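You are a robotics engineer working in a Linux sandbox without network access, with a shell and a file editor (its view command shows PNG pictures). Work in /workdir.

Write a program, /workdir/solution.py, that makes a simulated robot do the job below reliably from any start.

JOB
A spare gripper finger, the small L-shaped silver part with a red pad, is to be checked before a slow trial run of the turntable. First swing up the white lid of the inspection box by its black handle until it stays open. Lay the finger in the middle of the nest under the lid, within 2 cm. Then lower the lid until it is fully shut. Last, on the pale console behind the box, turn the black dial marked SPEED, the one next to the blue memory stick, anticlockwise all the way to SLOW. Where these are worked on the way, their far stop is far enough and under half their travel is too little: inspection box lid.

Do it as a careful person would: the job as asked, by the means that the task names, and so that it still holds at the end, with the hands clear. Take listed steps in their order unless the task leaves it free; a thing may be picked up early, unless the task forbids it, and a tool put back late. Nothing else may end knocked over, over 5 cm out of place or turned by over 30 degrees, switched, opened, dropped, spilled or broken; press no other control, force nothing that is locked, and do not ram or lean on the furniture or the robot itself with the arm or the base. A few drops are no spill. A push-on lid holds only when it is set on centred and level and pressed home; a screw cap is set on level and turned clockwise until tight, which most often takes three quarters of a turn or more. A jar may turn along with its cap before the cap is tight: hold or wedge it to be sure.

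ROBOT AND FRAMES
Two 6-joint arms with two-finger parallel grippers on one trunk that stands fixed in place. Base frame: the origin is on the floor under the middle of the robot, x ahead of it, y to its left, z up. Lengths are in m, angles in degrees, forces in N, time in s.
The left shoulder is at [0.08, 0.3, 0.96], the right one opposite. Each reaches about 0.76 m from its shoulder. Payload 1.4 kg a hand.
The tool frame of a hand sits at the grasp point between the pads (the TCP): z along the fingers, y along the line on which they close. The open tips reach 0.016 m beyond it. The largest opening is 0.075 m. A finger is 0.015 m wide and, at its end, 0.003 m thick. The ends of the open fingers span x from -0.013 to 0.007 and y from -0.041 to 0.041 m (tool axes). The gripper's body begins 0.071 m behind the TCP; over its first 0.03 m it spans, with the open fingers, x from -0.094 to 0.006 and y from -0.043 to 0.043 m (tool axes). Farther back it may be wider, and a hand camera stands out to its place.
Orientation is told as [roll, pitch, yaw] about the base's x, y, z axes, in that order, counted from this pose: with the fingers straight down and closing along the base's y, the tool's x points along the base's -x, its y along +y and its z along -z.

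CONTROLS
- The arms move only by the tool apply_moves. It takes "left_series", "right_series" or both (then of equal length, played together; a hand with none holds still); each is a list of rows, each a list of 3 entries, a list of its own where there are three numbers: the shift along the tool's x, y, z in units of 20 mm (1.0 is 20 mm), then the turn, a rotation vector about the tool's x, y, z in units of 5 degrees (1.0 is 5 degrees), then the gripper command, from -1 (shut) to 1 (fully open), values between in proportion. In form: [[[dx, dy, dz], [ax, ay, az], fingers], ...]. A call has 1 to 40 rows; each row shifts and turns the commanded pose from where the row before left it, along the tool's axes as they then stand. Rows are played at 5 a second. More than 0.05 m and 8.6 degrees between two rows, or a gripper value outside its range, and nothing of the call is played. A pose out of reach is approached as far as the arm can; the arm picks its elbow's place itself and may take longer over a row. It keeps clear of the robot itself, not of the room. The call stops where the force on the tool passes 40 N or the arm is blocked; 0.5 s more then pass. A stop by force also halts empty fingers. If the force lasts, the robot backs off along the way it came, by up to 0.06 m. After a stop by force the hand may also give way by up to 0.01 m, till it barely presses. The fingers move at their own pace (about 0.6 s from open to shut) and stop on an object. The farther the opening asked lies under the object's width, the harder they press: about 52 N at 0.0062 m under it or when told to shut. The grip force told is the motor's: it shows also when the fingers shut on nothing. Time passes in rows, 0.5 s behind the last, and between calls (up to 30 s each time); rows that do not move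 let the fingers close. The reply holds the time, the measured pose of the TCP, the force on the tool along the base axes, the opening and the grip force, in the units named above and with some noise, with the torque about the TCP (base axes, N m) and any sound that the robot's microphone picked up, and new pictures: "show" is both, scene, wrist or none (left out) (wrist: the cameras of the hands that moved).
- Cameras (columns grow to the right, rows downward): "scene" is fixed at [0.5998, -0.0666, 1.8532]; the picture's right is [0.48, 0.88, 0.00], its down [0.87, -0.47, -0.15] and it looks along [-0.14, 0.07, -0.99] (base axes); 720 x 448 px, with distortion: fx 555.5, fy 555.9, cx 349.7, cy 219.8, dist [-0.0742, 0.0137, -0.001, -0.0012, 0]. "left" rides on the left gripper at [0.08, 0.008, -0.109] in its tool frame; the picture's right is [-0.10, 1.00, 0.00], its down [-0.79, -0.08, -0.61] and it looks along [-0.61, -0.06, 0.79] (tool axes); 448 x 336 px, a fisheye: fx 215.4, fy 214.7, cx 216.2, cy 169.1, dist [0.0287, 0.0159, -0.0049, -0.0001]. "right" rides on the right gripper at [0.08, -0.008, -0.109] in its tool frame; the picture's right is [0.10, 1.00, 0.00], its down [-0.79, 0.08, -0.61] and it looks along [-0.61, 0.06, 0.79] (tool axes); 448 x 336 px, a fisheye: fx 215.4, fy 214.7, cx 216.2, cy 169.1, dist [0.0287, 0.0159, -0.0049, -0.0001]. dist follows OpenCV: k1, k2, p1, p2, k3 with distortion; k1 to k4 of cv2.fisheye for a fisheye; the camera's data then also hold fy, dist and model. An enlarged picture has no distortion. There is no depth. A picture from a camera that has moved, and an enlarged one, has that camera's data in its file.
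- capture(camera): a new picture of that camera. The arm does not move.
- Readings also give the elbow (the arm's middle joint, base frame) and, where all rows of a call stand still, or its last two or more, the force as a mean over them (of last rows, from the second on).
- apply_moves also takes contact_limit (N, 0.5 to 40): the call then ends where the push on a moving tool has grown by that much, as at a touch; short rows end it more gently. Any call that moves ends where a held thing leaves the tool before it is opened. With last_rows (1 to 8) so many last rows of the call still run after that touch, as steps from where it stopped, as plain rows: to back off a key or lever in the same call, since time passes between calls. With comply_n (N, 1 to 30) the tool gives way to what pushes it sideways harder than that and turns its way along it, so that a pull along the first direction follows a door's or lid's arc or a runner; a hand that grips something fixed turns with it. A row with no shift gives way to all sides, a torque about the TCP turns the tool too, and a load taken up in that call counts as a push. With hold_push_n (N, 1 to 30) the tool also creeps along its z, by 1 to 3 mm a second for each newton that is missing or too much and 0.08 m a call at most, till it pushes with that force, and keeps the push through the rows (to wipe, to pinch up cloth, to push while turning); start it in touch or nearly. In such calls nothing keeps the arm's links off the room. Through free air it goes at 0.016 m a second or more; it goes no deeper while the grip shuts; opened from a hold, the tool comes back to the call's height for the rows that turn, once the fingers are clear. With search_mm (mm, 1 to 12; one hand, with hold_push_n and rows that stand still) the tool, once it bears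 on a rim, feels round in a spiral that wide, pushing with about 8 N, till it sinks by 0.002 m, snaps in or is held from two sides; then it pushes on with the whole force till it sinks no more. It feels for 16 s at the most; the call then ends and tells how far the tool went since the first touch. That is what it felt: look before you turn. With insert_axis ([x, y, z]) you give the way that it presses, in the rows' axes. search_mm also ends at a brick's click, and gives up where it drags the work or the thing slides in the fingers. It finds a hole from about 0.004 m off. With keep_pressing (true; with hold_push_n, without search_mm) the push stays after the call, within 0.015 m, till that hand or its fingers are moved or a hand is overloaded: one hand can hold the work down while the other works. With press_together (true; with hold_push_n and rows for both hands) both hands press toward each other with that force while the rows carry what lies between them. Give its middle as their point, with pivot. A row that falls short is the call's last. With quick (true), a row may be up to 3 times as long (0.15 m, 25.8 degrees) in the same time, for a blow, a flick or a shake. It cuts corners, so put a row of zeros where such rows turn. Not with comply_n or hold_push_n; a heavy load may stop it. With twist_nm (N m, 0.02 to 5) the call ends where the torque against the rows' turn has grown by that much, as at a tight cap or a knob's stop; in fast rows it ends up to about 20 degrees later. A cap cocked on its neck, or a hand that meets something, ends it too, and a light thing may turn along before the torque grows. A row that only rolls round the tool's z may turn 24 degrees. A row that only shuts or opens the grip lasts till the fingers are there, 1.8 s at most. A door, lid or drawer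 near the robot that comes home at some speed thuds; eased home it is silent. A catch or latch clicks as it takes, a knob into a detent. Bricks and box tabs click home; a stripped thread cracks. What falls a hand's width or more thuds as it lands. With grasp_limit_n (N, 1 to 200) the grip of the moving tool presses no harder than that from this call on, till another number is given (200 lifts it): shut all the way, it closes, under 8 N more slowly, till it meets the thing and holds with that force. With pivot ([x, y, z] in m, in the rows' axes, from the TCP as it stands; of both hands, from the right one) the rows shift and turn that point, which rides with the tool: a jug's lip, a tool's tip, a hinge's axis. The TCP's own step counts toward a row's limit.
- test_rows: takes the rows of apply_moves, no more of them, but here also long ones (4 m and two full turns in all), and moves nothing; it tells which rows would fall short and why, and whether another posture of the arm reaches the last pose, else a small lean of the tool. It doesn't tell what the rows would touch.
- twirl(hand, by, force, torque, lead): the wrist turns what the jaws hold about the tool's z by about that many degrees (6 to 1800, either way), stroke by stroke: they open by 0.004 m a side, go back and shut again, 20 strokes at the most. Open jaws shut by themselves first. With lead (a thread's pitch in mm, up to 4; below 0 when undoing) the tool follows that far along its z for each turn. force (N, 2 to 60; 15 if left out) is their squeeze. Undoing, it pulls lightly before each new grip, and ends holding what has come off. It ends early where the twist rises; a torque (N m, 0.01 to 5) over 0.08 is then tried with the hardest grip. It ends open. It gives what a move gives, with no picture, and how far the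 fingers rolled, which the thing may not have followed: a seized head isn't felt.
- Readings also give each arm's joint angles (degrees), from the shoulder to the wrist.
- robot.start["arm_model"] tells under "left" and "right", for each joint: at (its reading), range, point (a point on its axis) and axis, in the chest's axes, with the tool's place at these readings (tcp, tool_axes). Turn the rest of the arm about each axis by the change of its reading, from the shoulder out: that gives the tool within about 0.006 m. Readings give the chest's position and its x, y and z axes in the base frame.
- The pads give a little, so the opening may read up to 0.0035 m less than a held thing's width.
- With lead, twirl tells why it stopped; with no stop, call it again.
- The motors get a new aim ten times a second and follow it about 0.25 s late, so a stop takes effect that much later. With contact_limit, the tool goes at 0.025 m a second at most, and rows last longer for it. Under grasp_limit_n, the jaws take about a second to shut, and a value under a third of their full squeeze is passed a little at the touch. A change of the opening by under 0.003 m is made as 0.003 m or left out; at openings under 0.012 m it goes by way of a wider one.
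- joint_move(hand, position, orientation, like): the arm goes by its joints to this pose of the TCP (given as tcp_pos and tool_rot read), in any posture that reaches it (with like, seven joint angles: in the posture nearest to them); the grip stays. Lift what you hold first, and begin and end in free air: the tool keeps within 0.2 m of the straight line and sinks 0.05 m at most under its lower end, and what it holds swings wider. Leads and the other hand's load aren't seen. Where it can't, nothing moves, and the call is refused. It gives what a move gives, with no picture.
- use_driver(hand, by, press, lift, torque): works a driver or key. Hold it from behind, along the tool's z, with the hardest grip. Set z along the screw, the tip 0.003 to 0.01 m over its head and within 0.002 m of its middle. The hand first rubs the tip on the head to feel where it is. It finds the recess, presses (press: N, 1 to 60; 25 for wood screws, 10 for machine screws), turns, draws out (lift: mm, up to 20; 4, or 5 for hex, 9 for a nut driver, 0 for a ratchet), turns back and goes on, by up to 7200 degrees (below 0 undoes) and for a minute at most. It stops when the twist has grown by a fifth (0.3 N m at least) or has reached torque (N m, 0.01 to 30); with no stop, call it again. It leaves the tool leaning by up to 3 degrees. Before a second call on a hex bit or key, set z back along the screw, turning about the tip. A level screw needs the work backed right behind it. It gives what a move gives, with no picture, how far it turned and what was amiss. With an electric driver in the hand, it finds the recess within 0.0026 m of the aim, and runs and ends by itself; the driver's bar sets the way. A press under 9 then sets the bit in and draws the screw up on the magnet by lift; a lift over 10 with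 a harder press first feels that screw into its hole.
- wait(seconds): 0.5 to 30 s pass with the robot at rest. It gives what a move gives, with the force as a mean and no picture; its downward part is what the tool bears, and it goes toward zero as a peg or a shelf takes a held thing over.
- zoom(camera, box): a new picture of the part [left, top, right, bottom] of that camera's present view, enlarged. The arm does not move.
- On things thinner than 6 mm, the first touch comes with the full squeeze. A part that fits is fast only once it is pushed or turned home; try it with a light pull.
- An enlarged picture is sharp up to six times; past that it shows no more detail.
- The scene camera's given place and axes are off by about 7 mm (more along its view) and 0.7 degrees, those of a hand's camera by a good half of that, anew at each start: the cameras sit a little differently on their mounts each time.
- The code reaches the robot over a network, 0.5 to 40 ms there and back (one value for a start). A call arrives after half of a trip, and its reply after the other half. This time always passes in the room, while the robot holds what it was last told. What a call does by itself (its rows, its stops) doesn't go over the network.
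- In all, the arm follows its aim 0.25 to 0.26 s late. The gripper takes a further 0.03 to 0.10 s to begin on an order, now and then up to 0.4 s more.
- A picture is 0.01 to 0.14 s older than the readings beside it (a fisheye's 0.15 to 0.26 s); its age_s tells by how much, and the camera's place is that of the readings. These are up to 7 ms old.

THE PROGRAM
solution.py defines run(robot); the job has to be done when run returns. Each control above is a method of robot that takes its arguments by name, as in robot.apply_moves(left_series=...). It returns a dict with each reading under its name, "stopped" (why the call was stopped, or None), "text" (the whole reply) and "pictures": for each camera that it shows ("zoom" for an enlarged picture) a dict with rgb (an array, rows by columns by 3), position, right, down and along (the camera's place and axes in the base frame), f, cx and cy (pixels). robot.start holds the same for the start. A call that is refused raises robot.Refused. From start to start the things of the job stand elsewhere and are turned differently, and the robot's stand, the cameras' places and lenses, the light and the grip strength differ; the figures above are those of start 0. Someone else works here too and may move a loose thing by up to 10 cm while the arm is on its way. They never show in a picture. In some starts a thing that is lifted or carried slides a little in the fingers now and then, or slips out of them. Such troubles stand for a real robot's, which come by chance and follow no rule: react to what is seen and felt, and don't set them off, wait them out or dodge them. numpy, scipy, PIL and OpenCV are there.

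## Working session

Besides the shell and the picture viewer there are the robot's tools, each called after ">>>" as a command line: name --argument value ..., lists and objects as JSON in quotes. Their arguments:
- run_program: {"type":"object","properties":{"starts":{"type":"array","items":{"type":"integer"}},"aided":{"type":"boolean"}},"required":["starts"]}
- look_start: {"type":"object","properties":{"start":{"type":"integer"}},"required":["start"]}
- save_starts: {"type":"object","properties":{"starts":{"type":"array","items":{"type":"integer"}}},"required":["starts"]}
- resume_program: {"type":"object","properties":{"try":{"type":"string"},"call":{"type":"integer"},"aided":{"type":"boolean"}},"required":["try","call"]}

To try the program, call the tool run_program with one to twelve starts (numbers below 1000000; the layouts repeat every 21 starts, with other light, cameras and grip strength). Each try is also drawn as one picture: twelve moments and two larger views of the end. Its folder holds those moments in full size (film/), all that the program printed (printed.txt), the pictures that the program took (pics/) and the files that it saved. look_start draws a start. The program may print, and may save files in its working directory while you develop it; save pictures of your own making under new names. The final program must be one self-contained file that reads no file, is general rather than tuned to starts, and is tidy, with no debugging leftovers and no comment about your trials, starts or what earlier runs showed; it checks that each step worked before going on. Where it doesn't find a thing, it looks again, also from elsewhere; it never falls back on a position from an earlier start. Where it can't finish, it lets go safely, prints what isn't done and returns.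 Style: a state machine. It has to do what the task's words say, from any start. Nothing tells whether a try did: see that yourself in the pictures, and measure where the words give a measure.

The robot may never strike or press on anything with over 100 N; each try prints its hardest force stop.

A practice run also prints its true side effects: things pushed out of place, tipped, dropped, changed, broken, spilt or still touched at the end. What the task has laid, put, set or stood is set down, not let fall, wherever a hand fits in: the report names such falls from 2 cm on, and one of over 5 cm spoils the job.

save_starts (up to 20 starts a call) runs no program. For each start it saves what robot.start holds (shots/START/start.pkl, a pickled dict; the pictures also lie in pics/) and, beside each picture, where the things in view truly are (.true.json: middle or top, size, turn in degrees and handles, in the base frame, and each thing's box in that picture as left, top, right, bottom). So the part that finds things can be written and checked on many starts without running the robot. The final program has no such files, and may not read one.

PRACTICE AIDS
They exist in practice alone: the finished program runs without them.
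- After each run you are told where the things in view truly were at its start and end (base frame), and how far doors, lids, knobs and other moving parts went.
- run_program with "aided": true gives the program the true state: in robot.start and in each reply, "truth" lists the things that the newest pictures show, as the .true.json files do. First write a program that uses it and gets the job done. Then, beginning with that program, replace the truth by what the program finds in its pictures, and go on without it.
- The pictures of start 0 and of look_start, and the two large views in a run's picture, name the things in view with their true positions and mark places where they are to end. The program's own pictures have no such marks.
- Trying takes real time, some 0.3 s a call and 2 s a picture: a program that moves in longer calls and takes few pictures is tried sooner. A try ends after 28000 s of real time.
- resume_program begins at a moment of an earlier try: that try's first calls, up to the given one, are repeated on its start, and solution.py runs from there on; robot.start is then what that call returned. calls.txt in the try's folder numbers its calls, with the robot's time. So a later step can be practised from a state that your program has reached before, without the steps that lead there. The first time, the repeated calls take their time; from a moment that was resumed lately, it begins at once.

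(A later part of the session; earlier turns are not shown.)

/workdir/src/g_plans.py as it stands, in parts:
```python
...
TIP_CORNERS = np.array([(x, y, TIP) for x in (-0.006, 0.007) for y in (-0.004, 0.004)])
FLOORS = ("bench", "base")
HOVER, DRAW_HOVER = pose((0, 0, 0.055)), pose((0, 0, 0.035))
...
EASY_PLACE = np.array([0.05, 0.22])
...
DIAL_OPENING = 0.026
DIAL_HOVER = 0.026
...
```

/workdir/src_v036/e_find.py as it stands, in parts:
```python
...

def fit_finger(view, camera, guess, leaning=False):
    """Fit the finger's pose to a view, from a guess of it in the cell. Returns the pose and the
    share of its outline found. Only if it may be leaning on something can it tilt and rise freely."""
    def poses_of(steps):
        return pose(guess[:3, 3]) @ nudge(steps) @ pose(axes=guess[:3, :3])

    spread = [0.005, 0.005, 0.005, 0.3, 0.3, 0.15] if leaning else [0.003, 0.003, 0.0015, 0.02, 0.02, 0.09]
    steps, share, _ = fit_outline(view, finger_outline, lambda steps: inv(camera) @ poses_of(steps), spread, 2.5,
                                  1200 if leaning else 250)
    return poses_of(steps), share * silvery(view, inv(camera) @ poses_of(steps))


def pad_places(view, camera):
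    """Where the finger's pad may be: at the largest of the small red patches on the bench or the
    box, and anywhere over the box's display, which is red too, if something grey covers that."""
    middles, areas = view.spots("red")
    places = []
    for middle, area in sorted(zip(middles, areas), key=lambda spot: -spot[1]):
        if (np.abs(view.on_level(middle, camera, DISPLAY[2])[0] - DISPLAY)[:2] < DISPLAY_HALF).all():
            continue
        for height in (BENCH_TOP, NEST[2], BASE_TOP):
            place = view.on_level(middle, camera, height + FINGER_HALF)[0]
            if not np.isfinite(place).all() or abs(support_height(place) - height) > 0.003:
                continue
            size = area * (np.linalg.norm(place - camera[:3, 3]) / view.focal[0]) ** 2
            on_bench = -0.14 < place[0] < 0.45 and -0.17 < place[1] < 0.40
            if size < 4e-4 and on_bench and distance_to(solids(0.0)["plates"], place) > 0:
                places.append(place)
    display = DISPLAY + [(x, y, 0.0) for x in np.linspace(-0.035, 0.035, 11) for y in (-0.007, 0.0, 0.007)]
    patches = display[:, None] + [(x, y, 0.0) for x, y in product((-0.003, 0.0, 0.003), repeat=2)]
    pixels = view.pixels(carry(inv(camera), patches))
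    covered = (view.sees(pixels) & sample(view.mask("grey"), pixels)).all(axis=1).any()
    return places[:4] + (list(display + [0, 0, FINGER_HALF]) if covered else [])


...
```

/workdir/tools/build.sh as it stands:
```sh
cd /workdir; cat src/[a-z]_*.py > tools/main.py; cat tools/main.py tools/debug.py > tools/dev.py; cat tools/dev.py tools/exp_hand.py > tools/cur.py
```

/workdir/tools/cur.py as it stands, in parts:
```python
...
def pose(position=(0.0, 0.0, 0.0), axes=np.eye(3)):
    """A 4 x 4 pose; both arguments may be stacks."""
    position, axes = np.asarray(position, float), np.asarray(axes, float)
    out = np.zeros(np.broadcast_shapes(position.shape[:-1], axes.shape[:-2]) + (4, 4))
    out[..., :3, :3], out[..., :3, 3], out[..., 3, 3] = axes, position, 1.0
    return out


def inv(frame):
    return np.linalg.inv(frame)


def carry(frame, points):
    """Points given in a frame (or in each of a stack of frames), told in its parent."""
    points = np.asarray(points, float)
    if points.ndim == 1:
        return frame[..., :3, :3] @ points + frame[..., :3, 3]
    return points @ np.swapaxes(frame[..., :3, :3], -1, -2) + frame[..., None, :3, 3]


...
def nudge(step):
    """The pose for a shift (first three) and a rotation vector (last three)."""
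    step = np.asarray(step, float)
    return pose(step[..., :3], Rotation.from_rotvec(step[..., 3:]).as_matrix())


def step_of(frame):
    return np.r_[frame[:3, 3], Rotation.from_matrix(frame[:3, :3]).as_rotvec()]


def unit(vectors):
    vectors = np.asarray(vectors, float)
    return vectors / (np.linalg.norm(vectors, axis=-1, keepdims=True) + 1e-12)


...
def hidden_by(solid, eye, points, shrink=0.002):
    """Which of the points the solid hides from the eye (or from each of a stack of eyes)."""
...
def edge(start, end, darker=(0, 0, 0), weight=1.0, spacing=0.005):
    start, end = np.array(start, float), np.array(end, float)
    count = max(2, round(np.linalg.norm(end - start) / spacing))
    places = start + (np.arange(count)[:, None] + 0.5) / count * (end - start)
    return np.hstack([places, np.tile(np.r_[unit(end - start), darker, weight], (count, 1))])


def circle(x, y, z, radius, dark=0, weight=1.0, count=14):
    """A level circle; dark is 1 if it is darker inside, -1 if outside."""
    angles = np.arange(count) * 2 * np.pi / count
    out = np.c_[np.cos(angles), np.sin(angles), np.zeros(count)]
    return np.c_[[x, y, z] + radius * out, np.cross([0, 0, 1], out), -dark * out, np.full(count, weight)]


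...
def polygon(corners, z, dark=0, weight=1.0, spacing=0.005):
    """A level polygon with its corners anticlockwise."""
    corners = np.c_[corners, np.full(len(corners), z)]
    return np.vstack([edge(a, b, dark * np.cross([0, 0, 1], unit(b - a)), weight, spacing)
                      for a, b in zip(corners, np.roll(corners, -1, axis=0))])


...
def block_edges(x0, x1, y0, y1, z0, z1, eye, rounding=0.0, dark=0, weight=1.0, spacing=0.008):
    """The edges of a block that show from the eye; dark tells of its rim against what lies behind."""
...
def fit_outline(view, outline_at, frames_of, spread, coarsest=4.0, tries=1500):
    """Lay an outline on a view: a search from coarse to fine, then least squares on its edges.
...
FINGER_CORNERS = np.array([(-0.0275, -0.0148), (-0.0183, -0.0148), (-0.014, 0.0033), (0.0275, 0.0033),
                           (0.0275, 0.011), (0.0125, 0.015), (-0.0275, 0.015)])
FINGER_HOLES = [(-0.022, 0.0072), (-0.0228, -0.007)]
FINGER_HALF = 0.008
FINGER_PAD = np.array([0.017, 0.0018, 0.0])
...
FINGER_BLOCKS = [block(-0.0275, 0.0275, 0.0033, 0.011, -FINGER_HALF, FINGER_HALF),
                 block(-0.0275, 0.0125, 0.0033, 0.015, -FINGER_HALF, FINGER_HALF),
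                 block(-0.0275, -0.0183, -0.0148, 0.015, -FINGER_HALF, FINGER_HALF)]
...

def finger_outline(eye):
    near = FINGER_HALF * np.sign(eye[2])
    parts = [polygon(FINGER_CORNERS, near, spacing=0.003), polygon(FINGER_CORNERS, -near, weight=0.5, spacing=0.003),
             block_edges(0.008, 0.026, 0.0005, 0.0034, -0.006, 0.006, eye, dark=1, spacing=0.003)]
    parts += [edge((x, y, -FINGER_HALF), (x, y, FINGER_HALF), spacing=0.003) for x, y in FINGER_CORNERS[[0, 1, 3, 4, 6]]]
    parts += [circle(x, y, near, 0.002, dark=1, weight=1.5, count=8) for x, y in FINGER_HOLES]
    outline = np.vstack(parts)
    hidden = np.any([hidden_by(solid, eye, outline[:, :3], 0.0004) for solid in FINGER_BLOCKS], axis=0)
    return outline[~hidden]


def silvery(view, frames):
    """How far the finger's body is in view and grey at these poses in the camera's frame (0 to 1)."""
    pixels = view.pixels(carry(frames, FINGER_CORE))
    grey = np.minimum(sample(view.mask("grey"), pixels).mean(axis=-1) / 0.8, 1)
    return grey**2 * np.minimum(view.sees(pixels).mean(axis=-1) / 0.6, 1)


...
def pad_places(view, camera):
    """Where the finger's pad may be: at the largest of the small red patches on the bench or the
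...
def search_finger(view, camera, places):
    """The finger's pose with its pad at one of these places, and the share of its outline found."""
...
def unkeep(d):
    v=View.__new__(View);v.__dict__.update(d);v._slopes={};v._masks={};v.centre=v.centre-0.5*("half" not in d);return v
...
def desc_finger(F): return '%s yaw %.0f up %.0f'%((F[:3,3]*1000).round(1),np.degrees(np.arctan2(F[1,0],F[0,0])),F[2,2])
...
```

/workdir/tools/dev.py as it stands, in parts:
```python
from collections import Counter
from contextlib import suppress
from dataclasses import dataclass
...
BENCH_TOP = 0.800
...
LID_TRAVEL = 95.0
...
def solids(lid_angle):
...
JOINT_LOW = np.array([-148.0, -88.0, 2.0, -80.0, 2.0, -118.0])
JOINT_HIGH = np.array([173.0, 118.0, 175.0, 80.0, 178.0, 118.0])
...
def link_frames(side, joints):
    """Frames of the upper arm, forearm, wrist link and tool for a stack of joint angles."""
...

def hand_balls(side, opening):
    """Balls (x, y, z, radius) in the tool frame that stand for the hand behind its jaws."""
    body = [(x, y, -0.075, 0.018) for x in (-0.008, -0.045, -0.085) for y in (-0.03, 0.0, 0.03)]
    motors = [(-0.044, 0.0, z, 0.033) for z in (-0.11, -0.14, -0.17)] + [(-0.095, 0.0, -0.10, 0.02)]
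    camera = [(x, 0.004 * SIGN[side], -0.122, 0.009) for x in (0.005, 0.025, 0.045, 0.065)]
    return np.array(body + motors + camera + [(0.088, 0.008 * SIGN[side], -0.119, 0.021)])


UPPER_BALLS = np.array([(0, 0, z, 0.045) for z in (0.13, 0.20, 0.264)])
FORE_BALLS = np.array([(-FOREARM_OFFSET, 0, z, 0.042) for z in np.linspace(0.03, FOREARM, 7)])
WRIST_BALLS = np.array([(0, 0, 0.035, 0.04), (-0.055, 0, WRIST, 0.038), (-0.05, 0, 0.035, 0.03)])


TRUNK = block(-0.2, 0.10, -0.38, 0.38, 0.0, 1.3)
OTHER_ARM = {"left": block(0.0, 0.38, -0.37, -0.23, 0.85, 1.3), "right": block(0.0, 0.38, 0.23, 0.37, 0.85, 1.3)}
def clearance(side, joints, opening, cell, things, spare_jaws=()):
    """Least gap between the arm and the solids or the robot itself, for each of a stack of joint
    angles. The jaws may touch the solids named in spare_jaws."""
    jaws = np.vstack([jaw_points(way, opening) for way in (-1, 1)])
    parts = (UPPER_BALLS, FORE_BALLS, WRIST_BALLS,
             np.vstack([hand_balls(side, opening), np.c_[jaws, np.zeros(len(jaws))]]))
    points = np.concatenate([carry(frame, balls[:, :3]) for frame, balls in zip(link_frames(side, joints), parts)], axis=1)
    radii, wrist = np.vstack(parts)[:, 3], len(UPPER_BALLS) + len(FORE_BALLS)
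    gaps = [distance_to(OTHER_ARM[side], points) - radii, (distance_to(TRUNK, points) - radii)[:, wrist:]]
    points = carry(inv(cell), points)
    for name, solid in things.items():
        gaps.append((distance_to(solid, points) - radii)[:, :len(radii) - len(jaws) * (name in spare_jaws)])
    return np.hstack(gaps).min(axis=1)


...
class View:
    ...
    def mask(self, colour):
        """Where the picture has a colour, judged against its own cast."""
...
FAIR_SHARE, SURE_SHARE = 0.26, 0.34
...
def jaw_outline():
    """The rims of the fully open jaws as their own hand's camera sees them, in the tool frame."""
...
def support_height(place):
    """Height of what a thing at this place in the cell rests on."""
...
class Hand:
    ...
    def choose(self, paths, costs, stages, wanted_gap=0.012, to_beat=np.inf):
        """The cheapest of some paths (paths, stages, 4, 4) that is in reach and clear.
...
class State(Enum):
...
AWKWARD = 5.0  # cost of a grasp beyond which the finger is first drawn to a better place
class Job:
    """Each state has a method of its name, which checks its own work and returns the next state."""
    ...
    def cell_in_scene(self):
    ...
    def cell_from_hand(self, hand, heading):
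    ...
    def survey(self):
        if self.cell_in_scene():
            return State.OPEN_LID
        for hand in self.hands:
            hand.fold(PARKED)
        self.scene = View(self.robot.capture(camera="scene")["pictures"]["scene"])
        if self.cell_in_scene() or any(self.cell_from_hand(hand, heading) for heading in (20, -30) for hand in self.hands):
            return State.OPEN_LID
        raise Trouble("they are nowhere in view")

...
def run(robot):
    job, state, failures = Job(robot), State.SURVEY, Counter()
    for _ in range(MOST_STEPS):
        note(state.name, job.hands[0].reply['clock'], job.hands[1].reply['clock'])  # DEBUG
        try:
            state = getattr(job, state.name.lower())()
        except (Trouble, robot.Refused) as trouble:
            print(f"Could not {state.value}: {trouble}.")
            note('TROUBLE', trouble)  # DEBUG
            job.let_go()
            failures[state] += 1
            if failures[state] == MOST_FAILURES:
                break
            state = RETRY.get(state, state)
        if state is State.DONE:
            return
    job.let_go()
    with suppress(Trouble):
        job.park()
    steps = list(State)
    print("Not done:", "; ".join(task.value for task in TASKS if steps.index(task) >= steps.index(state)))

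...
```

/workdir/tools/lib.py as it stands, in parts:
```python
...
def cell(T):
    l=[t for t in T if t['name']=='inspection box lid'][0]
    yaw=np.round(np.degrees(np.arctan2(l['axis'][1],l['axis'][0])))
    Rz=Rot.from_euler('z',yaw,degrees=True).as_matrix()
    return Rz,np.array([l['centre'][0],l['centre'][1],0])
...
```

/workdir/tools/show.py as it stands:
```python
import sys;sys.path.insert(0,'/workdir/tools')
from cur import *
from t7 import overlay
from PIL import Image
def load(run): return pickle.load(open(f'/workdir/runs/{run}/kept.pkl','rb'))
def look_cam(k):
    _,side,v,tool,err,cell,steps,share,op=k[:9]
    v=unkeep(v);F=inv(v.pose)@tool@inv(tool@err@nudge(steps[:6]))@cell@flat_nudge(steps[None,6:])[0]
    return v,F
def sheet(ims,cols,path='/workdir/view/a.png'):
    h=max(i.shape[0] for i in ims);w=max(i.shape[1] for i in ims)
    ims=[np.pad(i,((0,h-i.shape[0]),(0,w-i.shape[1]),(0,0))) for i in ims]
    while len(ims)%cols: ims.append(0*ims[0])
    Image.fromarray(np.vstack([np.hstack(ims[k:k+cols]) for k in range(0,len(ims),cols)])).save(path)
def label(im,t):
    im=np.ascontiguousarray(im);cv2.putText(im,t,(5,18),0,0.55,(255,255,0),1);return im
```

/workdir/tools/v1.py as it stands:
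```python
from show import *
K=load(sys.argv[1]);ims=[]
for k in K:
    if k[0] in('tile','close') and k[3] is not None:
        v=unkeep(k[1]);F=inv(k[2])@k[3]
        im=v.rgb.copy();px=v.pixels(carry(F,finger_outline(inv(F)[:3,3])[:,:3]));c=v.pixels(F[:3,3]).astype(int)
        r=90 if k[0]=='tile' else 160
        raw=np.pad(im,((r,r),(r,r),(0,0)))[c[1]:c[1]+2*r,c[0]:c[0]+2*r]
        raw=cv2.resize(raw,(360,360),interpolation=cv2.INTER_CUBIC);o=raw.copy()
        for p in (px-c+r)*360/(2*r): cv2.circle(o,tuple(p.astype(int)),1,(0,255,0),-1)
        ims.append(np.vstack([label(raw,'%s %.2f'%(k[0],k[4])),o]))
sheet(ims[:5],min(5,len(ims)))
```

```bash
cd /workdir && python3 - <<'E'
p='src/e_find.py'
s=open(p).read()
old=s[s.index('def finger_outline(eye):'):s.index('def silvery(')]
new='''def finger_outline(eye):
    """The finger's edges that show from the eye. Those seen end on count for little."""
    near, sight = FINGER_HALF * np.sign(eye[2]), unit(eye)
    parts = [polygon(FINGER_CORNERS, near, spacing=0.003), polygon(FINGER_CORNERS, -near, weight=0.5, spacing=0.003),
             block_edges(0.008, 0.026, 0.0005, 0.0034, -0.006, 0.006, eye, dark=1, spacing=0.003)]
    parts += [edge((x, y, -FINGER_HALF), (x, y, FINGER_HALF), spacing=0.003) for x, y in FINGER_CORNERS[[0, 1, 3, 4, 6]]]
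    parts += [circle(x, y, near, 0.002, dark=1, weight=1.5 * abs(sight[2]), count=8) for x, y in FINGER_HOLES]
    outline = np.vstack(parts)
    outline[:, 9] *= np.linalg.norm(np.cross(outline[:, 3:6], sight), axis=1)
    hidden = np.any([hidden_by(solid, eye, outline[:, :3], 0.0004) for solid in FINGER_BLOCKS], axis=0)
    return outline[~hidden]


'''
open('/workdir/tools/old_outline.py','w').write(old.replace('def finger_outline','def old_outline'))
open(p,'w').write(s.replace(old,new))
E
sh tools/build.sh; cd tools; cat > f6.py <<'E'
from show import *
import cur,glob,os
exec(open('old_outline.py').read())
new_outline=cur.finger_outline;RESTS=list(cur.FINGER_RESTS)
runs=sorted(os.path.basename(os.path.dirname(p)) for p in glob.glob('/workdir/runs/03[02468]*/kept.pkl'))[int(sys.argv[1])::2]
cur.SURE_SHARE=0
for run in runs[::-1][:14]:
  for k in load(run):
    if k[0]=='tile' and k[3] is not None and k[4]>0.3:
        v=unkeep(k[1]);cam=k[2];pl=pad_places(v,cam);row=[]
        for o in (old_outline,new_outline):
            cur.finger_outline=o
            for rests in (RESTS[:2],RESTS[2:]):
                cur.FINGER_RESTS=rests
                F,s=search_finger(v,cam,pl)
                W=0 if F is None else o(carry(inv(F),cam[:3,3]))[:,9].sum()
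                row.append('%.2f/%3.0f'%(s,W))
        print(run,*row,flush=True)
E
export OMP_NUM_THREADS=1 OPENBLAS_NUM_THREADS=1; (timeout 560 python3 f6.py 0 > /tmp/o0 & timeout 560 python3 f6.py 1 > /tmp/o1; wait); cat /tmp/o0 /tmp/o1
```

```text
038_start553 0.47/148 0.14/108 0.51/121 0.15/ 71
038_start553 0.40/150 0.14/151 0.42/124 0.15/108
038_start544 0.47/160 0.39/124 0.47/129 0.40/ 69
038_start544 0.45/148 0.15/151 0.47/122 0.15/105
038_start527 0.53/147 0.15/107 0.55/120 0.14/ 68
038_start527 0.48/144 0.21/145 0.52/124 0.30/ 65
036_start539 0.53/148 0.16/108 0.56/120 0.17/ 92
036_start539 0.49/153 0.22/153 0.52/126 0.21/ 71
036_start532 0.51/150 0.24/152 0.52/122 0.33/ 66
036_start532 0.45/148 0.16/108 0.49/122 0.15/ 68
036_start527 0.53/147 0.15/107 0.55/120 0.18/ 68
036_start527 0.44/150 0.20/107 0.47/124 0.29/ 69
036_start511 0.49/148 0.14/148 0.54/122 0.16/ 67
036_start511 0.47/152 0.17/157 0.50/126 0.17/108
032_start518 0.49/148 0.16/160 0.52/120 0.26/ 82
032_start518 0.52/152 0.21/153 0.55/125 0.19/107
032_start506 0.45/136 0.39/128 0.45/114 0.33/ 72
032_start506 0.51/148 0.14/120 0.54/121 0.18/ 66
032_start500 0.53/148 0.17/150 0.56/120 0.27/ 88
032_start500 0.48/153 0.20/157 0.50/127 0.23/ 73
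032_start420 0.49/154 0.23/153 0.50/128 0.23/113
032_start420 0.49/161 0.28/154 0.52/130 0.25/ 79
030_start479 0.50/148 0.18/149 0.52/120 0.20/ 88
030_start479 0.46/157 0.22/157 0.49/129 0.28/ 65
030_start469 0.52/146 0.14/157 0.53/120 0.23/ 68
030_start469 0.44/150 0.20/150 0.49/122 0.19/ 71
030_start458 0.52/148 0.18/109 0.53/119 0.17/100
030_start458 0.45/148 0.16/113 0.47/123 0.17/ 76
038_start562 0.40/154 0.42/131 0.45/124 0.32/ 67
038_start562 0.43/151 0.28/126 0.43/123 0.24/ 67
038_start562 0.43/150 0.15/151 0.46/122 0.18/ 68
038_start548 0.50/148 0.15/149 0.52/121 0.16/ 64
038_start548 0.46/152 0.21/152 0.48/126 0.22/111
038_start541 0.50/148 0.15/150 0.54/120 0.16/ 66
038_start541 0.50/148 0.18/120 0.53/120 0.17/ 72
038_start541 0.45/150 0.19/108 0.47/124 0.22/ 71
036_start542 0.54/148 0.19/107 0.54/121 0.20/ 69
036_start542 0.40/148 0.20/112 0.43/122 0.21/ 75
036_start537 0.44/164 0.38/119 0.49/129 0.39/105
036_start537 0.44/136 0.43/132 0.44/114 0.34/ 69
036_start529 0.51/148 0.13/108 0.54/122 0.14/105
036_start529 0.47/156 0.21/157 0.50/127 0.23/ 73
036_start525 0.48/148 0.16/110 0.50/120 0.16/ 93
036_start525 0.46/152 0.17/108 0.51/126 0.21/ 73
032_start521 0.54/147 0.14/107 0.56/120 0.17/ 67
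032_start521 0.57/147 0.17/107 0.59/119 0.18/ 67
032_start521 0.45/148 0.23/116 0.47/122 0.24/ 75
032_start511 0.49/148 0.13/149 0.53/122 0.15/ 67
032_start511 0.45/152 0.15/151 0.48/126 0.18/108
032_start503 0.48/152 0.21/152 0.53/125 0.24/106
032_start503 0.50/152 0.15/108 0.53/126 0.20/108
032_start503 0.49/151 0.31/161 0.49/121 0.39/ 73
032_start457 0.49/148 0.18/121 0.51/121 0.18/ 67
032_start457 0.41/150 0.16/108 0.43/124 0.16/108
030_start481 0.46/160 0.43/130 0.48/124 0.36/ 70
030_start481 0.47/151 0.42/132 0.47/123 0.21/ 66
030_start481 0.47/150 0.15/108 0.51/122 0.17/ 68
030_start476 0.52/148 0.15/108 0.55/122 0.18/ 68
030_start476 0.46/148 0.16/149 0.48/122 0.21/ 71
030_start460 0.51/148 0.16/148 0.51/121 0.16/ 69
030_start460 0.41/120 0.15/120 0.41/102 0.17/ 70
030_start460 0.36/125 0.22/122 0.36/105 0.23/ 65
```

```bash
cd /workdir && python3 - <<'E'
p='src/e_find.py'
s=open(p).read()
old=s[s.index('def fit_finger('):s.index('def pad_places(')]
new='''def fit_finger(view, camera, guess, leaning=False):
    """Fit the finger's pose to a view, from a guess of it in the cell. Only if it may be leaning on
    something can it tilt and rise freely. Returns the pose and the share of its outline found,
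    which is marked down unless it lies flat: on edge, its outline is easily mistaken."""
    def poses_of(steps):
        return pose(guess[:3, 3]) @ nudge(steps) @ pose(axes=guess[:3, :3])

    spread = [0.005, 0.005, 0.005, 0.3, 0.3, 0.15] if leaning else [0.003, 0.003, 0.0015, 0.02, 0.02, 0.09]
    steps, share, _ = fit_outline(view, finger_outline, lambda steps: inv(camera) @ poses_of(steps), spread, 2.5,
                                  1200 if leaning else 250)
    finger = poses_of(steps)
    return finger, share * silvery(view, inv(camera) @ finger) * (0.75 + 0.25 * abs(finger[2, 2]))


'''
open(p,'w').write(s.replace(old,new))
E
sh tools/build.sh; cd tools; cat > f7.py <<'E'
from show import *
import glob,os
runs=sorted(os.path.basename(os.path.dirname(p)) for p in glob.glob('/workdir/runs/0[23]*/kept.pkl'))
runs=[r for r in runs if r>='026'][int(sys.argv[1])::2]
C=[];T=[]
for run in runs:
  for k in load(run):
    if k[0]=='close':
        F,s=fit_finger(unkeep(k[1]),k[2],k[3]);C.append(s)
        if s<0.36: print(run,'close old %.2f new %.2f'%(k[4],s),desc_finger(F),flush=True)
    if k[0]=='tile' and k[3] is not None:
        v=unkeep(k[1]);F,s=search_finger(v,k[2],pad_places(v,k[2]));T.append(s)
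        if F is None: continue
        d=step_of(inv(F)@k[3])
        if s<0.40 or np.linalg.norm(d[:3])>0.003 or np.linalg.norm(d[3:])>0.1: print(run,'tile old %.2f new %.2f'%(k[4],s),desc_finger(k[3]),'->',desc_finger(F),flush=True)
print(len(C),np.percentile(C,[5,25,50]).round(2),len(T),np.percentile(T,[5,25,50]).round(2))
E
export OMP_NUM_THREADS=1 OPENBLAS_NUM_THREADS=1; (timeout 570 python3 f7.py 0 > /tmp/o0 & timeout 570 python3 f7.py 1 > /tmp/o1; wait); cat /tmp/o0 /tmp/o1
```

```text
026_start413 close old 0.06 new 0.15 [154.3 182.8 813.2] yaw 3 up 1
027_start416 tile old 0.45 new 0.34 [294.  -85.9 796. ] yaw 18 up 1 -> [ -1.9  -3.9 832. ] yaw -79 up 1
027_start416 tile old 0.28 new 0.48 [-12.6   4.2 854.4] yaw 148 up -0 -> [ -2.9  -3.5 833.1] yaw -80 up 1
027_start416 close old 0.12 new 0.13 [-12.9   8.9 855. ] yaw 142 up -0
027_start416 tile old 0.40 new 0.39 [ -1.9  -3.7 831.6] yaw -79 up 1 -> [ -1.8  -3.8 831.5] yaw -79 up 1
028_start424 close old 0.01 new 0.01 [  2.4 250.5 808.2] yaw -0 up 1
030_start457 close old 0.09 new 0.13 [  7.7 158.4 810.2] yaw -5 up 1
030_start460 close old 0.29 new 0.33 [ 42.4 161.7 808.2] yaw -6 up -1
030_start460 tile old 0.36 new 0.36 [ -0.8  -3.5 832.4] yaw -60 up -1 -> [ -0.7  -3.4 832.2] yaw -60 up -1
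030_start481 close old 0.03 new 0.05 [ 46.5 198.  809.1] yaw 9 up 1
032_start521 close old 0.00 new 0.00 [122.5 144.7 808.1] yaw 0 up 1
038_start562 tile old 0.42 new 0.45 [  6.3 160.2 827.4] yaw -88 up -0 -> [  1.6 154.5 807.9] yaw -0 up 1
038_start562 close old 0.32 new 0.23 [  8.2 160.8 827.9] yaw -89 up -0
45 [0.06 0.39 0.44] 76 [0.4  0.45 0.49]
026_start406 close old 0.35 new 0.36 [  0.1 186.8 807.8] yaw 1 up 1
027_start404 tile old 0.44 new 0.19 [127.3 197.6 808. ] yaw 1 up 1 -> [ 87.5 187.7 821.4] yaw -170 up -0
029_start425 close old 0.36 new 0.35 [128.9 200.2 806.2] yaw 0 up 1
036_start539 close old 0.32 new 0.36 [140.7 174.2 806.4] yaw 1 up 1
28 [0.36 0.38 0.46] 56 [0.44 0.47 0.5 ]
```

```bash
cd /workdir/tools && cat > f8.py <<'E'
from show import *
import cur
exec(open('old_outline.py').read())
new=cur.finger_outline
for k in load('027_start404'):
    if k[0]=='tile' and k[3] is not None:
        v=unkeep(k[1]);pl=pad_places(v,k[2]);print(k[4],desc_finger(k[3]),np.round(pl,3),carry(k[3],FINGER_PAD).round(3),k[2][:3,3].round(2))
        for o in (old_outline,new):
            cur.finger_outline=o
            F,s=search_finger(v,k[2],pl);print('  ',s,desc_finger(F),fit_finger(v,k[2],k[3])[1])
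E
timeout 200 python3 f8.py; timeout 100 python3 v1.py 027_start404
```

```text
0.443090239875932 [127.3 197.6 808. ] yaw 1 up 1 [[0.147 0.2   0.808]] [0.144 0.2   0.808] [-0.13  0.15  1.  ]
   0.20436082519199839 [ 80.6 187.6 818.4] yaw -173 up 0 0.15231357781459906
   0.19281789053979637 [ 87.5 187.7 821.4] yaw -170 up -0 0.14912456409646413
0.48344211157121125 [ -0.5  -2.5 832.5] yaw -70 up 1 [[ 0.009 -0.018  0.832]
 [ 0.126  0.078  0.808]
 [ 0.075  0.082  0.836]
 [ 0.13   0.085  0.808]] [ 0.007 -0.018  0.833] [-0.14  0.1   0.96]
   0.4834365903293567 [ -0.5  -2.5 832.5] yaw -70 up 1 0.4770105930768034
   0.46844151773475573 [ -0.5  -2.5 832.5] yaw -70 up 1 0.46796226498967836
```

View /workdir/view/a.png

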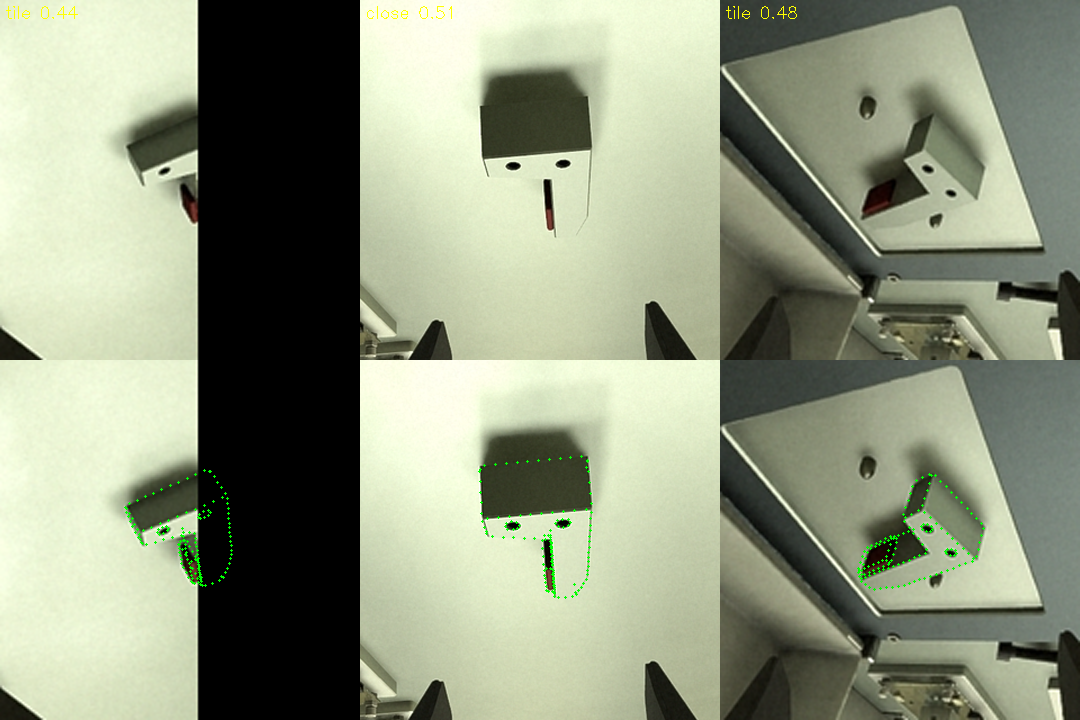

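```bash
cd /workdir && cat > tools/final.sh <<'E'
cd /workdir; sh tools/build.sh; grep -v '# DEBUG$' tools/main.py > tools/final.py
E
sh tools/final.sh; awk 'length>120{print FILENAME":"FNR": "length": "$0}' tools/final.py | cut -c1-190; cat > tools/lint.py <<'E'
import ast,re,collections,builtins
src=open('/workdir/tools/final.py').read();t=ast.parse(src)
loads=collections.Counter(n.id for n in ast.walk(t) if isinstance(n,ast.Name) and isinstance(n.ctx,ast.Load))
attrs=collections.Counter(n.attr for n in ast.walk(t) if isinstance(n,ast.Attribute) and isinstance(n.ctx,ast.Load))
top=set()
for n in t.body:
    if isinstance(n,(ast.FunctionDef,ast.ClassDef)): top.add(n.name)
    elif isinstance(n,ast.Assign): top|={x.id for g in n.targets for x in ast.walk(g) if isinstance(x,ast.Name)}
    elif isinstance(n,(ast.Import,ast.ImportFrom)): top|={a.asname or a.name for a in n.names}
print('unused top',[n for n in top if not loads[n]])
for c in t.body:
    if isinstance(c,ast.ClassDef):
        print(c.name,'unused methods',[f.name for f in c.body if isinstance(f,ast.FunctionDef) and not attrs[f.name] and not f.name.startswith('__')])
print('unused attrs',{n.attr for n in ast.walk(t) if isinstance(n,ast.Attribute) and isinstance(n.ctx,ast.Store) and not attrs[n.attr]})
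for f in ast.walk(t):
    if isinstance(f,ast.FunctionDef):
        st={n.id for n in ast.walk(f) if isinstance(n,ast.Name) and isinstance(n.ctx,ast.Store)}|{a.arg for a in f.args.args}
        ld={n.id for n in ast.walk(f) if isinstance(n,ast.Name) and isinstance(n.ctx,ast.Load)}
        if st-ld-{'_','self'}: print(f.name,'unused',st-ld-{'_','self'})
bound=top|set(dir(builtins))|{n.id for n in ast.walk(t) if isinstance(n,ast.Name) and isinstance(n.ctx,ast.Store)}|{n.arg for n in ast.walk(t) if isinstance(n,ast.arg)}|{n.name for n in ast.walk(t) if isinstance(n,(ast.FunctionDef,ast.ExceptHandler))}
print('undefined',set(loads)-bound, len(src.split('\n')))
E
python3 tools/lint.py
```

```text
tools/final.py:203: 128:     to_limit = np.minimum(joints - np.maximum(offsets, 0) - JOINT_LOW, JOINT_HIGH + np.minimum(offsets, 0) - joints).min(axis=1)
tools/final.py:248: 123:     points = np.concatenate([carry(frame, balls[:, :3]) for frame, balls in zip(link_frames(side, joints), parts)], axis=1)
tools/final.py:316: 121:         _, _, stats, middles = cv2.connectedComponentsWithStats((self.mask(colour) & (self.blind == 0)).astype(np.uint8))
tools/final.py:541: 124:         strides = np.linalg.cholesky(np.linalg.inv(slope.T @ slope / (max(len(slope), 1) * stride**2) + 0.7 * np.eye(size)))
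tools/final.py:542: 130:         pool = np.vstack([pool, pool[random.integers(len(pool), size=tries)] + random.standard_normal((tries, size)) @ strides.T])
tools/final.py:633: 121:     parts += [edge((x, y, -FINGER_HALF), (x, y, FINGER_HALF), spacing=0.003) for x, y in FINGER_CORNERS[[0, 1, 3, 4, 6]]]
tools/final.py:664: 121:         steps, share, _ = fit_outline(view, lambda eye: jaw_outline(), lambda steps: inv(in_tool @ guess @ nudge(steps)),
tools/final.py:768: 121:     finger, share = max((fit_finger(view, camera, guess) for guess in best), key=lambda fit: fit[1], default=(None, 0.0))
tools/final.py:944: 121:                        for vias, swing, lift, bend in product((straight, [start, goal]), (-16, 0, 16), (4, 16), (0, 25))]
tools/final.py:1126: 123:             tcp[2] = max(bottom + 0.003, carry(finger, place)[2] - 0.005) - carry(pose(axes=axes), TIP_CORNERS)[:, 2].min()
tools/final.py:1168: 127:     costs = (pitch / 50) ** 2 + (aside / 0.01) ** 2 + (heading / 60) ** 2 + (roll / 120) ** 2 + ((0.012 - behind) / 0.005) ** 2
tools/final.py:1170: 133:     index, cost = hand.choose(np.stack([DRAW_HOVER @ starts, starts, (starts + ends) / 2, ends], axis=1), costs[:, 0], stages, 0.008)
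tools/final.py:1178: 123:     share = np.linspace(0, 1, 2 + int(max(np.linalg.norm(end[:3, 3] - start[:3, 3]) / 0.012, np.linalg.norm(step) / 0.08)))
tools/final.py:1205: 124:     steps = [(start, DIAL_HOVER, DIAL_OPENING), (start, 0, DIAL_OPENING), (0.6 * start, 0, 0.011), (0.25 * start, 0, 0.011),
tools/final.py:1231: 121: SEARCH_PLACES = np.array([(x, y, BENCH_TOP) for x in np.arange(-0.12, 0.30, 0.02) for y in np.arange(-0.04, 0.38, 0.02)])
tools/final.py:1321: 123:         if self.cell_in_scene() or any(self.cell_from_hand(hand, heading) for heading in (20, -30) for hand in self.hands):
tools/final.py:1337: 130:         angles = goal - way * np.r_[np.arange(92, 19, -4), np.arange(17, 8, -2), np.arange(8, 4, -0.5), np.arange(4, -2.1, -0.25)]
tools/final.py:1450: 123:         can_draw = self.draws_left and support_height(place) == BENCH_TOP and np.linalg.norm(place[:2] - EASY_PLACE) > 0.03
tools/final.py:1541: 121: RETRY = {State.DRAW_FINGER: State.FIND_FINGER, State.TAKE_FINGER: State.FIND_FINGER, State.LAY_FINGER: State.FIND_FINGER}
unused top ['run']
View unused methods []
Match unused methods []
Trouble unused methods []
Hand unused methods []
Transfer unused methods []
State unused methods []
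Job unused methods ['survey', 'open_lid', 'shut_lid', 'find_finger', 'draw_finger', 'take_finger', 'lay_finger', 'turn_dial', 'clear']
unused attrs set()
hand_balls unused {'opening'}
undefined set() 1565
```

```bash
cd /workdir && python3 - <<'E'
def sub(f,*pairs):
    p='src/'+f;s=open(p).read()
    for a,b in pairs:
        assert s.count(a)==1,(f,a,s.count(a))
        s=s.replace(a,b)
    open(p,'w').write(s)
sub('a_geom.py',('from collections import Counter\n','''"""Open the inspection box, lay the spare finger in its nest, shut it, and turn SPEED to SLOW.

The box, the console and the finger are found by laying their outlines on the pictures. The same
fit tells how far a hand is from where its joints read, so each hand is measured anew before it
touches anything. The job is a state machine; see State, Job and run at the end.
"""

from collections import Counter
'''))
sub('c_arm.py',
('''    to_limit = np.minimum(joints - np.maximum(offsets, 0) - JOINT_LOW, JOINT_HIGH + np.minimum(offsets, 0) - joints).min(axis=1)
''','''    low, high = JOINT_LOW + np.maximum(offsets, 0), JOINT_HIGH + np.minimum(offsets, 0)
    to_limit = np.minimum(joints - low, high - joints).min(axis=1)
'''),
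('def hand_balls(side, opening):','def hand_balls(side):'),
('''    parts = (UPPER_BALLS, FORE_BALLS, WRIST_BALLS,
             np.vstack([hand_balls(side, opening), np.c_[jaws, np.zeros(len(jaws))]]))
    points = np.concatenate([carry(frame, balls[:, :3]) for frame, balls in zip(link_frames(side, joints), parts)], axis=1)
''','''    parts = UPPER_BALLS, FORE_BALLS, WRIST_BALLS, np.vstack([hand_balls(side), np.c_[jaws, np.zeros(len(jaws))]])
    points = np.hstack([carry(frame, balls[:, :3]) for frame, balls in zip(link_frames(side, joints), parts)])
'''),
('''(-0.05, 0, 0.035, 0.03)])


TRUNK''','''(-0.05, 0, 0.035, 0.03)])
TRUNK'''))
sub('d_vision.py',
('''        _, _, stats, middles = cv2.connectedComponentsWithStats((self.mask(colour) & (self.blind == 0)).astype(np.uint8))
''','''        patches = self.mask(colour) & (self.blind == 0)
        _, _, stats, middles = cv2.connectedComponentsWithStats(patches.astype(np.uint8))
'''),
('''        strides = np.linalg.cholesky(np.linalg.inv(slope.T @ slope / (max(len(slope), 1) * stride**2) + 0.7 * np.eye(size)))
        pool = np.vstack([pool, pool[random.integers(len(pool), size=tries)] + random.standard_normal((tries, size)) @ strides.T])
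''','''        firmness = slope.T @ slope / (max(len(slope), 1) * stride**2) + 0.7 * np.eye(size)
        strides = np.linalg.cholesky(np.linalg.inv(firmness))
        parents = pool[random.integers(len(pool), size=tries)]
        pool = np.vstack([pool, parents + random.standard_normal((tries, size)) @ strides.T])
'''))
sub('e_find.py',
('''    parts += [edge((x, y, -FINGER_HALF), (x, y, FINGER_HALF), spacing=0.003) for x, y in FINGER_CORNERS[[0, 1, 3, 4, 6]]]
''','''    parts += [edge((x, y, -near), (x, y, near), spacing=0.003) for x, y in FINGER_CORNERS[[0, 1, 3, 4, 6]]]
'''),
('''near, sight = FINGER_HALF * np.sign(eye[2]), unit(eye)''','''near, sight = np.copysign(FINGER_HALF, eye[2]), unit(eye)'''),
('''        steps, share, _ = fit_outline(view, lambda eye: jaw_outline(), lambda steps: inv(in_tool @ guess @ nudge(steps)),
                                      [0.003] * 3 + [0.005] * 3, tries=800)
''','''        steps, share, _ = fit_outline(view, lambda eye: jaw_outline(),
                                      lambda steps: inv(in_tool @ guess @ nudge(steps)),
                                      [0.003] * 3 + [0.005] * 3, tries=800)
'''),
('''    finger, share = max((fit_finger(view, camera, guess) for guess in best), key=lambda fit: fit[1], default=(None, 0.0))
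    if share < SURE_SHARE:
        leaning = [fit_finger(view, camera, guess, leaning=True) for guess in best]
        finger, share = max([(finger, share)] + [(fit, found - 0.05) for fit, found in leaning], key=lambda fit: fit[1])
    return finger, share
''','''    fits = [(None, 0.0)] + [fit_finger(view, camera, guess) for guess in best]
    if all(share < SURE_SHARE for _, share in fits):
        leaning = [fit_finger(view, camera, guess, leaning=True) for guess in best]
        fits += [(finger, share - 0.05) for finger, share in leaning]
    return max(fits, key=lambda fit: fit[1])
'''))
sub('f_hand.py',
('''                       for vias, swing, lift, bend in product((straight, [start, goal]), (-16, 0, 16), (4, 16), (0, 25))]
''','''                       for vias in (straight, [start, goal])
                       for swing, lift, bend in product((-16, 0, 16), (4, 16), (0, 25))]
'''))
sub('g_plans.py',
('''            tcp[2] = max(bottom + 0.003, carry(finger, place)[2] - 0.005) - carry(pose(axes=axes), TIP_CORNERS)[:, 2].min()
''','''            tips = max(bottom + 0.003, carry(finger, place)[2] - 0.005)
            tcp[2] = tips - (TIP_CORNERS @ axes[2]).min()
'''),
('''    costs = (pitch / 50) ** 2 + (aside / 0.01) ** 2 + (heading / 60) ** 2 + (roll / 120) ** 2 + ((0.012 - behind) / 0.005) ** 2
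    stages = [(solids(LID_TRAVEL), 0.0, FLOORS)] * 4
    index, cost = hand.choose(np.stack([DRAW_HOVER @ starts, starts, (starts + ends) / 2, ends], axis=1), costs[:, 0], stages, 0.008)
''','''    paths = np.stack([DRAW_HOVER @ starts, starts, (starts + ends) / 2, ends], axis=1)
    costs = ((pitch / 50) ** 2 + (aside / 0.01) ** 2 + (heading / 60) ** 2 + (roll / 120) ** 2
             + ((0.012 - behind) / 0.005) ** 2)
    index, cost = hand.choose(paths, costs[:, 0], [(solids(LID_TRAVEL), 0.0, FLOORS)] * 4, 0.008)
'''),
('''    share = np.linspace(0, 1, 2 + int(max(np.linalg.norm(end[:3, 3] - start[:3, 3]) / 0.012, np.linalg.norm(step) / 0.08)))
    places = start[:3, 3] + share[:, None] * (end[:3, 3] - start[:3, 3])
''','''    shift = end[:3, 3] - start[:3, 3]
    share = np.linspace(0, 1, 2 + int(max(np.linalg.norm(shift) / 0.012, np.linalg.norm(step) / 0.08)))
    places = start[:3, 3] + share[:, None] * shift
'''),
('''    steps = [(start, DIAL_HOVER, DIAL_OPENING), (start, 0, DIAL_OPENING), (0.6 * start, 0, 0.011), (0.25 * start, 0, 0.011),
             (0 * start - 8, 0, 0.011), (0 * start, 0, DIAL_OPENING), (0 * start, DIAL_HOVER, DIAL_OPENING)]
''','''    slow = np.zeros_like(start)
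    steps = [(start, DIAL_HOVER, DIAL_OPENING), (start, 0, DIAL_OPENING),
             (0.6 * start, 0, 0.011), (0.25 * start, 0, 0.011), (slow - 8, 0, 0.011),
             (slow, 0, DIAL_OPENING), (slow, DIAL_HOVER, DIAL_OPENING)]
'''))
sub('h_job.py',
('''SEARCH_PLACES = np.array([(x, y, BENCH_TOP) for x in np.arange(-0.12, 0.30, 0.02) for y in np.arange(-0.04, 0.38, 0.02)])
''','''SEARCH_PLACES = np.array(list(product(np.arange(-0.12, 0.30, 0.02), np.arange(-0.04, 0.38, 0.02), [BENCH_TOP])))
'''),
('''        if self.cell_in_scene() or any(self.cell_from_hand(hand, heading) for heading in (20, -30) for hand in self.hands):
            return State.OPEN_LID
''','''        if self.cell_in_scene():
            return State.OPEN_LID
        for heading, hand in product((20, -30), self.hands):
            if self.cell_from_hand(hand, heading):
                return State.OPEN_LID
'''),
('''        angles = goal - way * np.r_[np.arange(92, 19, -4), np.arange(17, 8, -2), np.arange(8, 4, -0.5), np.arange(4, -2.1, -0.25)]
''','''        angles = goal - way * np.r_[92:19:-4, 17:8:-2, 8:4:-0.5, 4:-2.1:-0.25]
'''),
('''        can_draw = self.draws_left and support_height(place) == BENCH_TOP and np.linalg.norm(place[:2] - EASY_PLACE) > 0.03
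        if cost > AWKWARD and can_draw:
''','''        can_draw = support_height(place) == BENCH_TOP and np.linalg.norm(place[:2] - EASY_PLACE) > 0.03
        if cost > AWKWARD and can_draw and self.draws_left:
'''),
('''RETRY = {State.DRAW_FINGER: State.FIND_FINGER, State.TAKE_FINGER: State.FIND_FINGER, State.LAY_FINGER: State.FIND_FINGER}
''','''HANDLERS = {State.SURVEY: Job.survey, State.OPEN_LID: Job.open_lid, State.FIND_FINGER: Job.find_finger,
            State.DRAW_FINGER: Job.draw_finger, State.TAKE_FINGER: Job.take_finger, State.LAY_FINGER: Job.lay_finger,
            State.SHUT_LID: Job.shut_lid, State.TURN_DIAL: Job.turn_dial, State.CLEAR: Job.clear}
# A state that fails is tried again; one that handles the finger first has to find it anew.
RETRY = dict.fromkeys((State.DRAW_FINGER, State.TAKE_FINGER, State.LAY_FINGER), State.FIND_FINGER)
'''),
('state = getattr(job, state.name.lower())()','state = HANDLERS[state](job)'),
('''print(f"Could not {state.value}: {trouble}.")''','''print(f"An attempt to {state.value} failed: {trouble}.")'''),
('''        if state is State.DONE:
            return
''','''        if state is State.DONE:
            print("Done: the finger is in the nest, the lid is shut and SPEED is at SLOW.")
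            return
'''))
E
sh tools/final.sh; awk 'length>120{print FILENAME":"FNR": "length": "$0}' tools/final.py | cut -c1-190; python3 tools/lint.py; grep -nE "note\(|keep\(|log\(hand|odd\(|DEBUG" tools/final.py | grep -v "self.note\|def note"; cd tools; sed -i 's/hand_balls(.right.,op)/hand_balls("right")/' d4.py; export OMP_NUM_THREADS=1 OPENBLAS_NUM_THREADS=1; timeout 200 python3 d4.py | head -8; python3 -c "
import numpy as np
print(np.allclose(np.r_[92:19:-4, 17:8:-2, 8:4:-0.5, 4:-2.1:-0.25],np.r_[np.arange(92, 19, -4), np.arange(17, 8, -2), np.arange(8, 4, -0.5), np.arange(4, -2.1, -0.25)]))"; cp dev.py ../solution.py
```

```text
unused top ['run']
View unused methods []
Match unused methods []
Trouble unused methods []
Hand unused methods []
Transfer unused methods []
State unused methods []
Job unused methods []
unused attrs set()
undefined set() 1588
a 44 [39. 30. 25.  9.  0.] 0.63 [20, 11, 17, 11, 15, 17, 15, 19, 26] spare 20 post 14 3.4s
a 47 [47.  30.  27.5 12.   0. ] 0.76 [18, 10, 15, 11, 13, 15, 12, 18, 25] spare 28 post 13 1.4s
a 50 [50. 35. 25. 12.  0.] 0.88 [19, 10, 16, 12, 15, 18, 15, 19, 26] spare 19 post 14 1.4s
a 8 [ 3. 20. 25.  3.  0.] 0.32 [25, 11, 14, 14, 15, 16, 14, 19, 26] spare 21 post 14 1.6s
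b 44 [29.  55.  42.5 27.   0. ] 11.27 [7, 1, 6, 4, 1, 4, 1, 8, 17] spare 11 post 11 1.5s
b 47 [32.  55.  42.5 27.   0. ] 11.85 [7, 1, 5, 5, 1, 4, 1, 8, 17] spare 8 post 11 1.6s
b 50 [35.  25.  37.5 24.   4. ] 13.20 [7, 0, 4, 4, 2, 3, 5, 9, 17] spare 10 post 7 2.1s
b 8 [ 0. 35. 45.  0.  0.] 7.91 [15, -2, -1, -1, -1, -2, 0, 6, 15] spare 18 post 32 3.3s
True
```

```bash
cd /workdir && ls && ls runs | tail -20 && sh tools/build.sh && sh tools/final.sh && python3 tools/lint.py; wc -l tools/final.py solution.py; diff tools/dev.py solution.py && echo same
```

```text
pics
runs
shots
solution.py
src
src_v036
start0
tools
view
032_start518
032_start521
033_start511
034_start511
035_start511
036_start511
036_start525
036_start527
036_start529
036_start532
036_start537
036_start539
036_start542
037_start527
038_start527
038_start541
038_start544
038_start548
038_start553
038_start562
unused top ['run']
View unused methods []
Match unused methods []
Trouble unused methods []
Hand unused methods []
Transfer unused methods []
State unused methods []
Job unused methods []
unused attrs set()
undefined set() 1588
  1587 tools/final.py
  1663 solution.py
  3250 total
same
```

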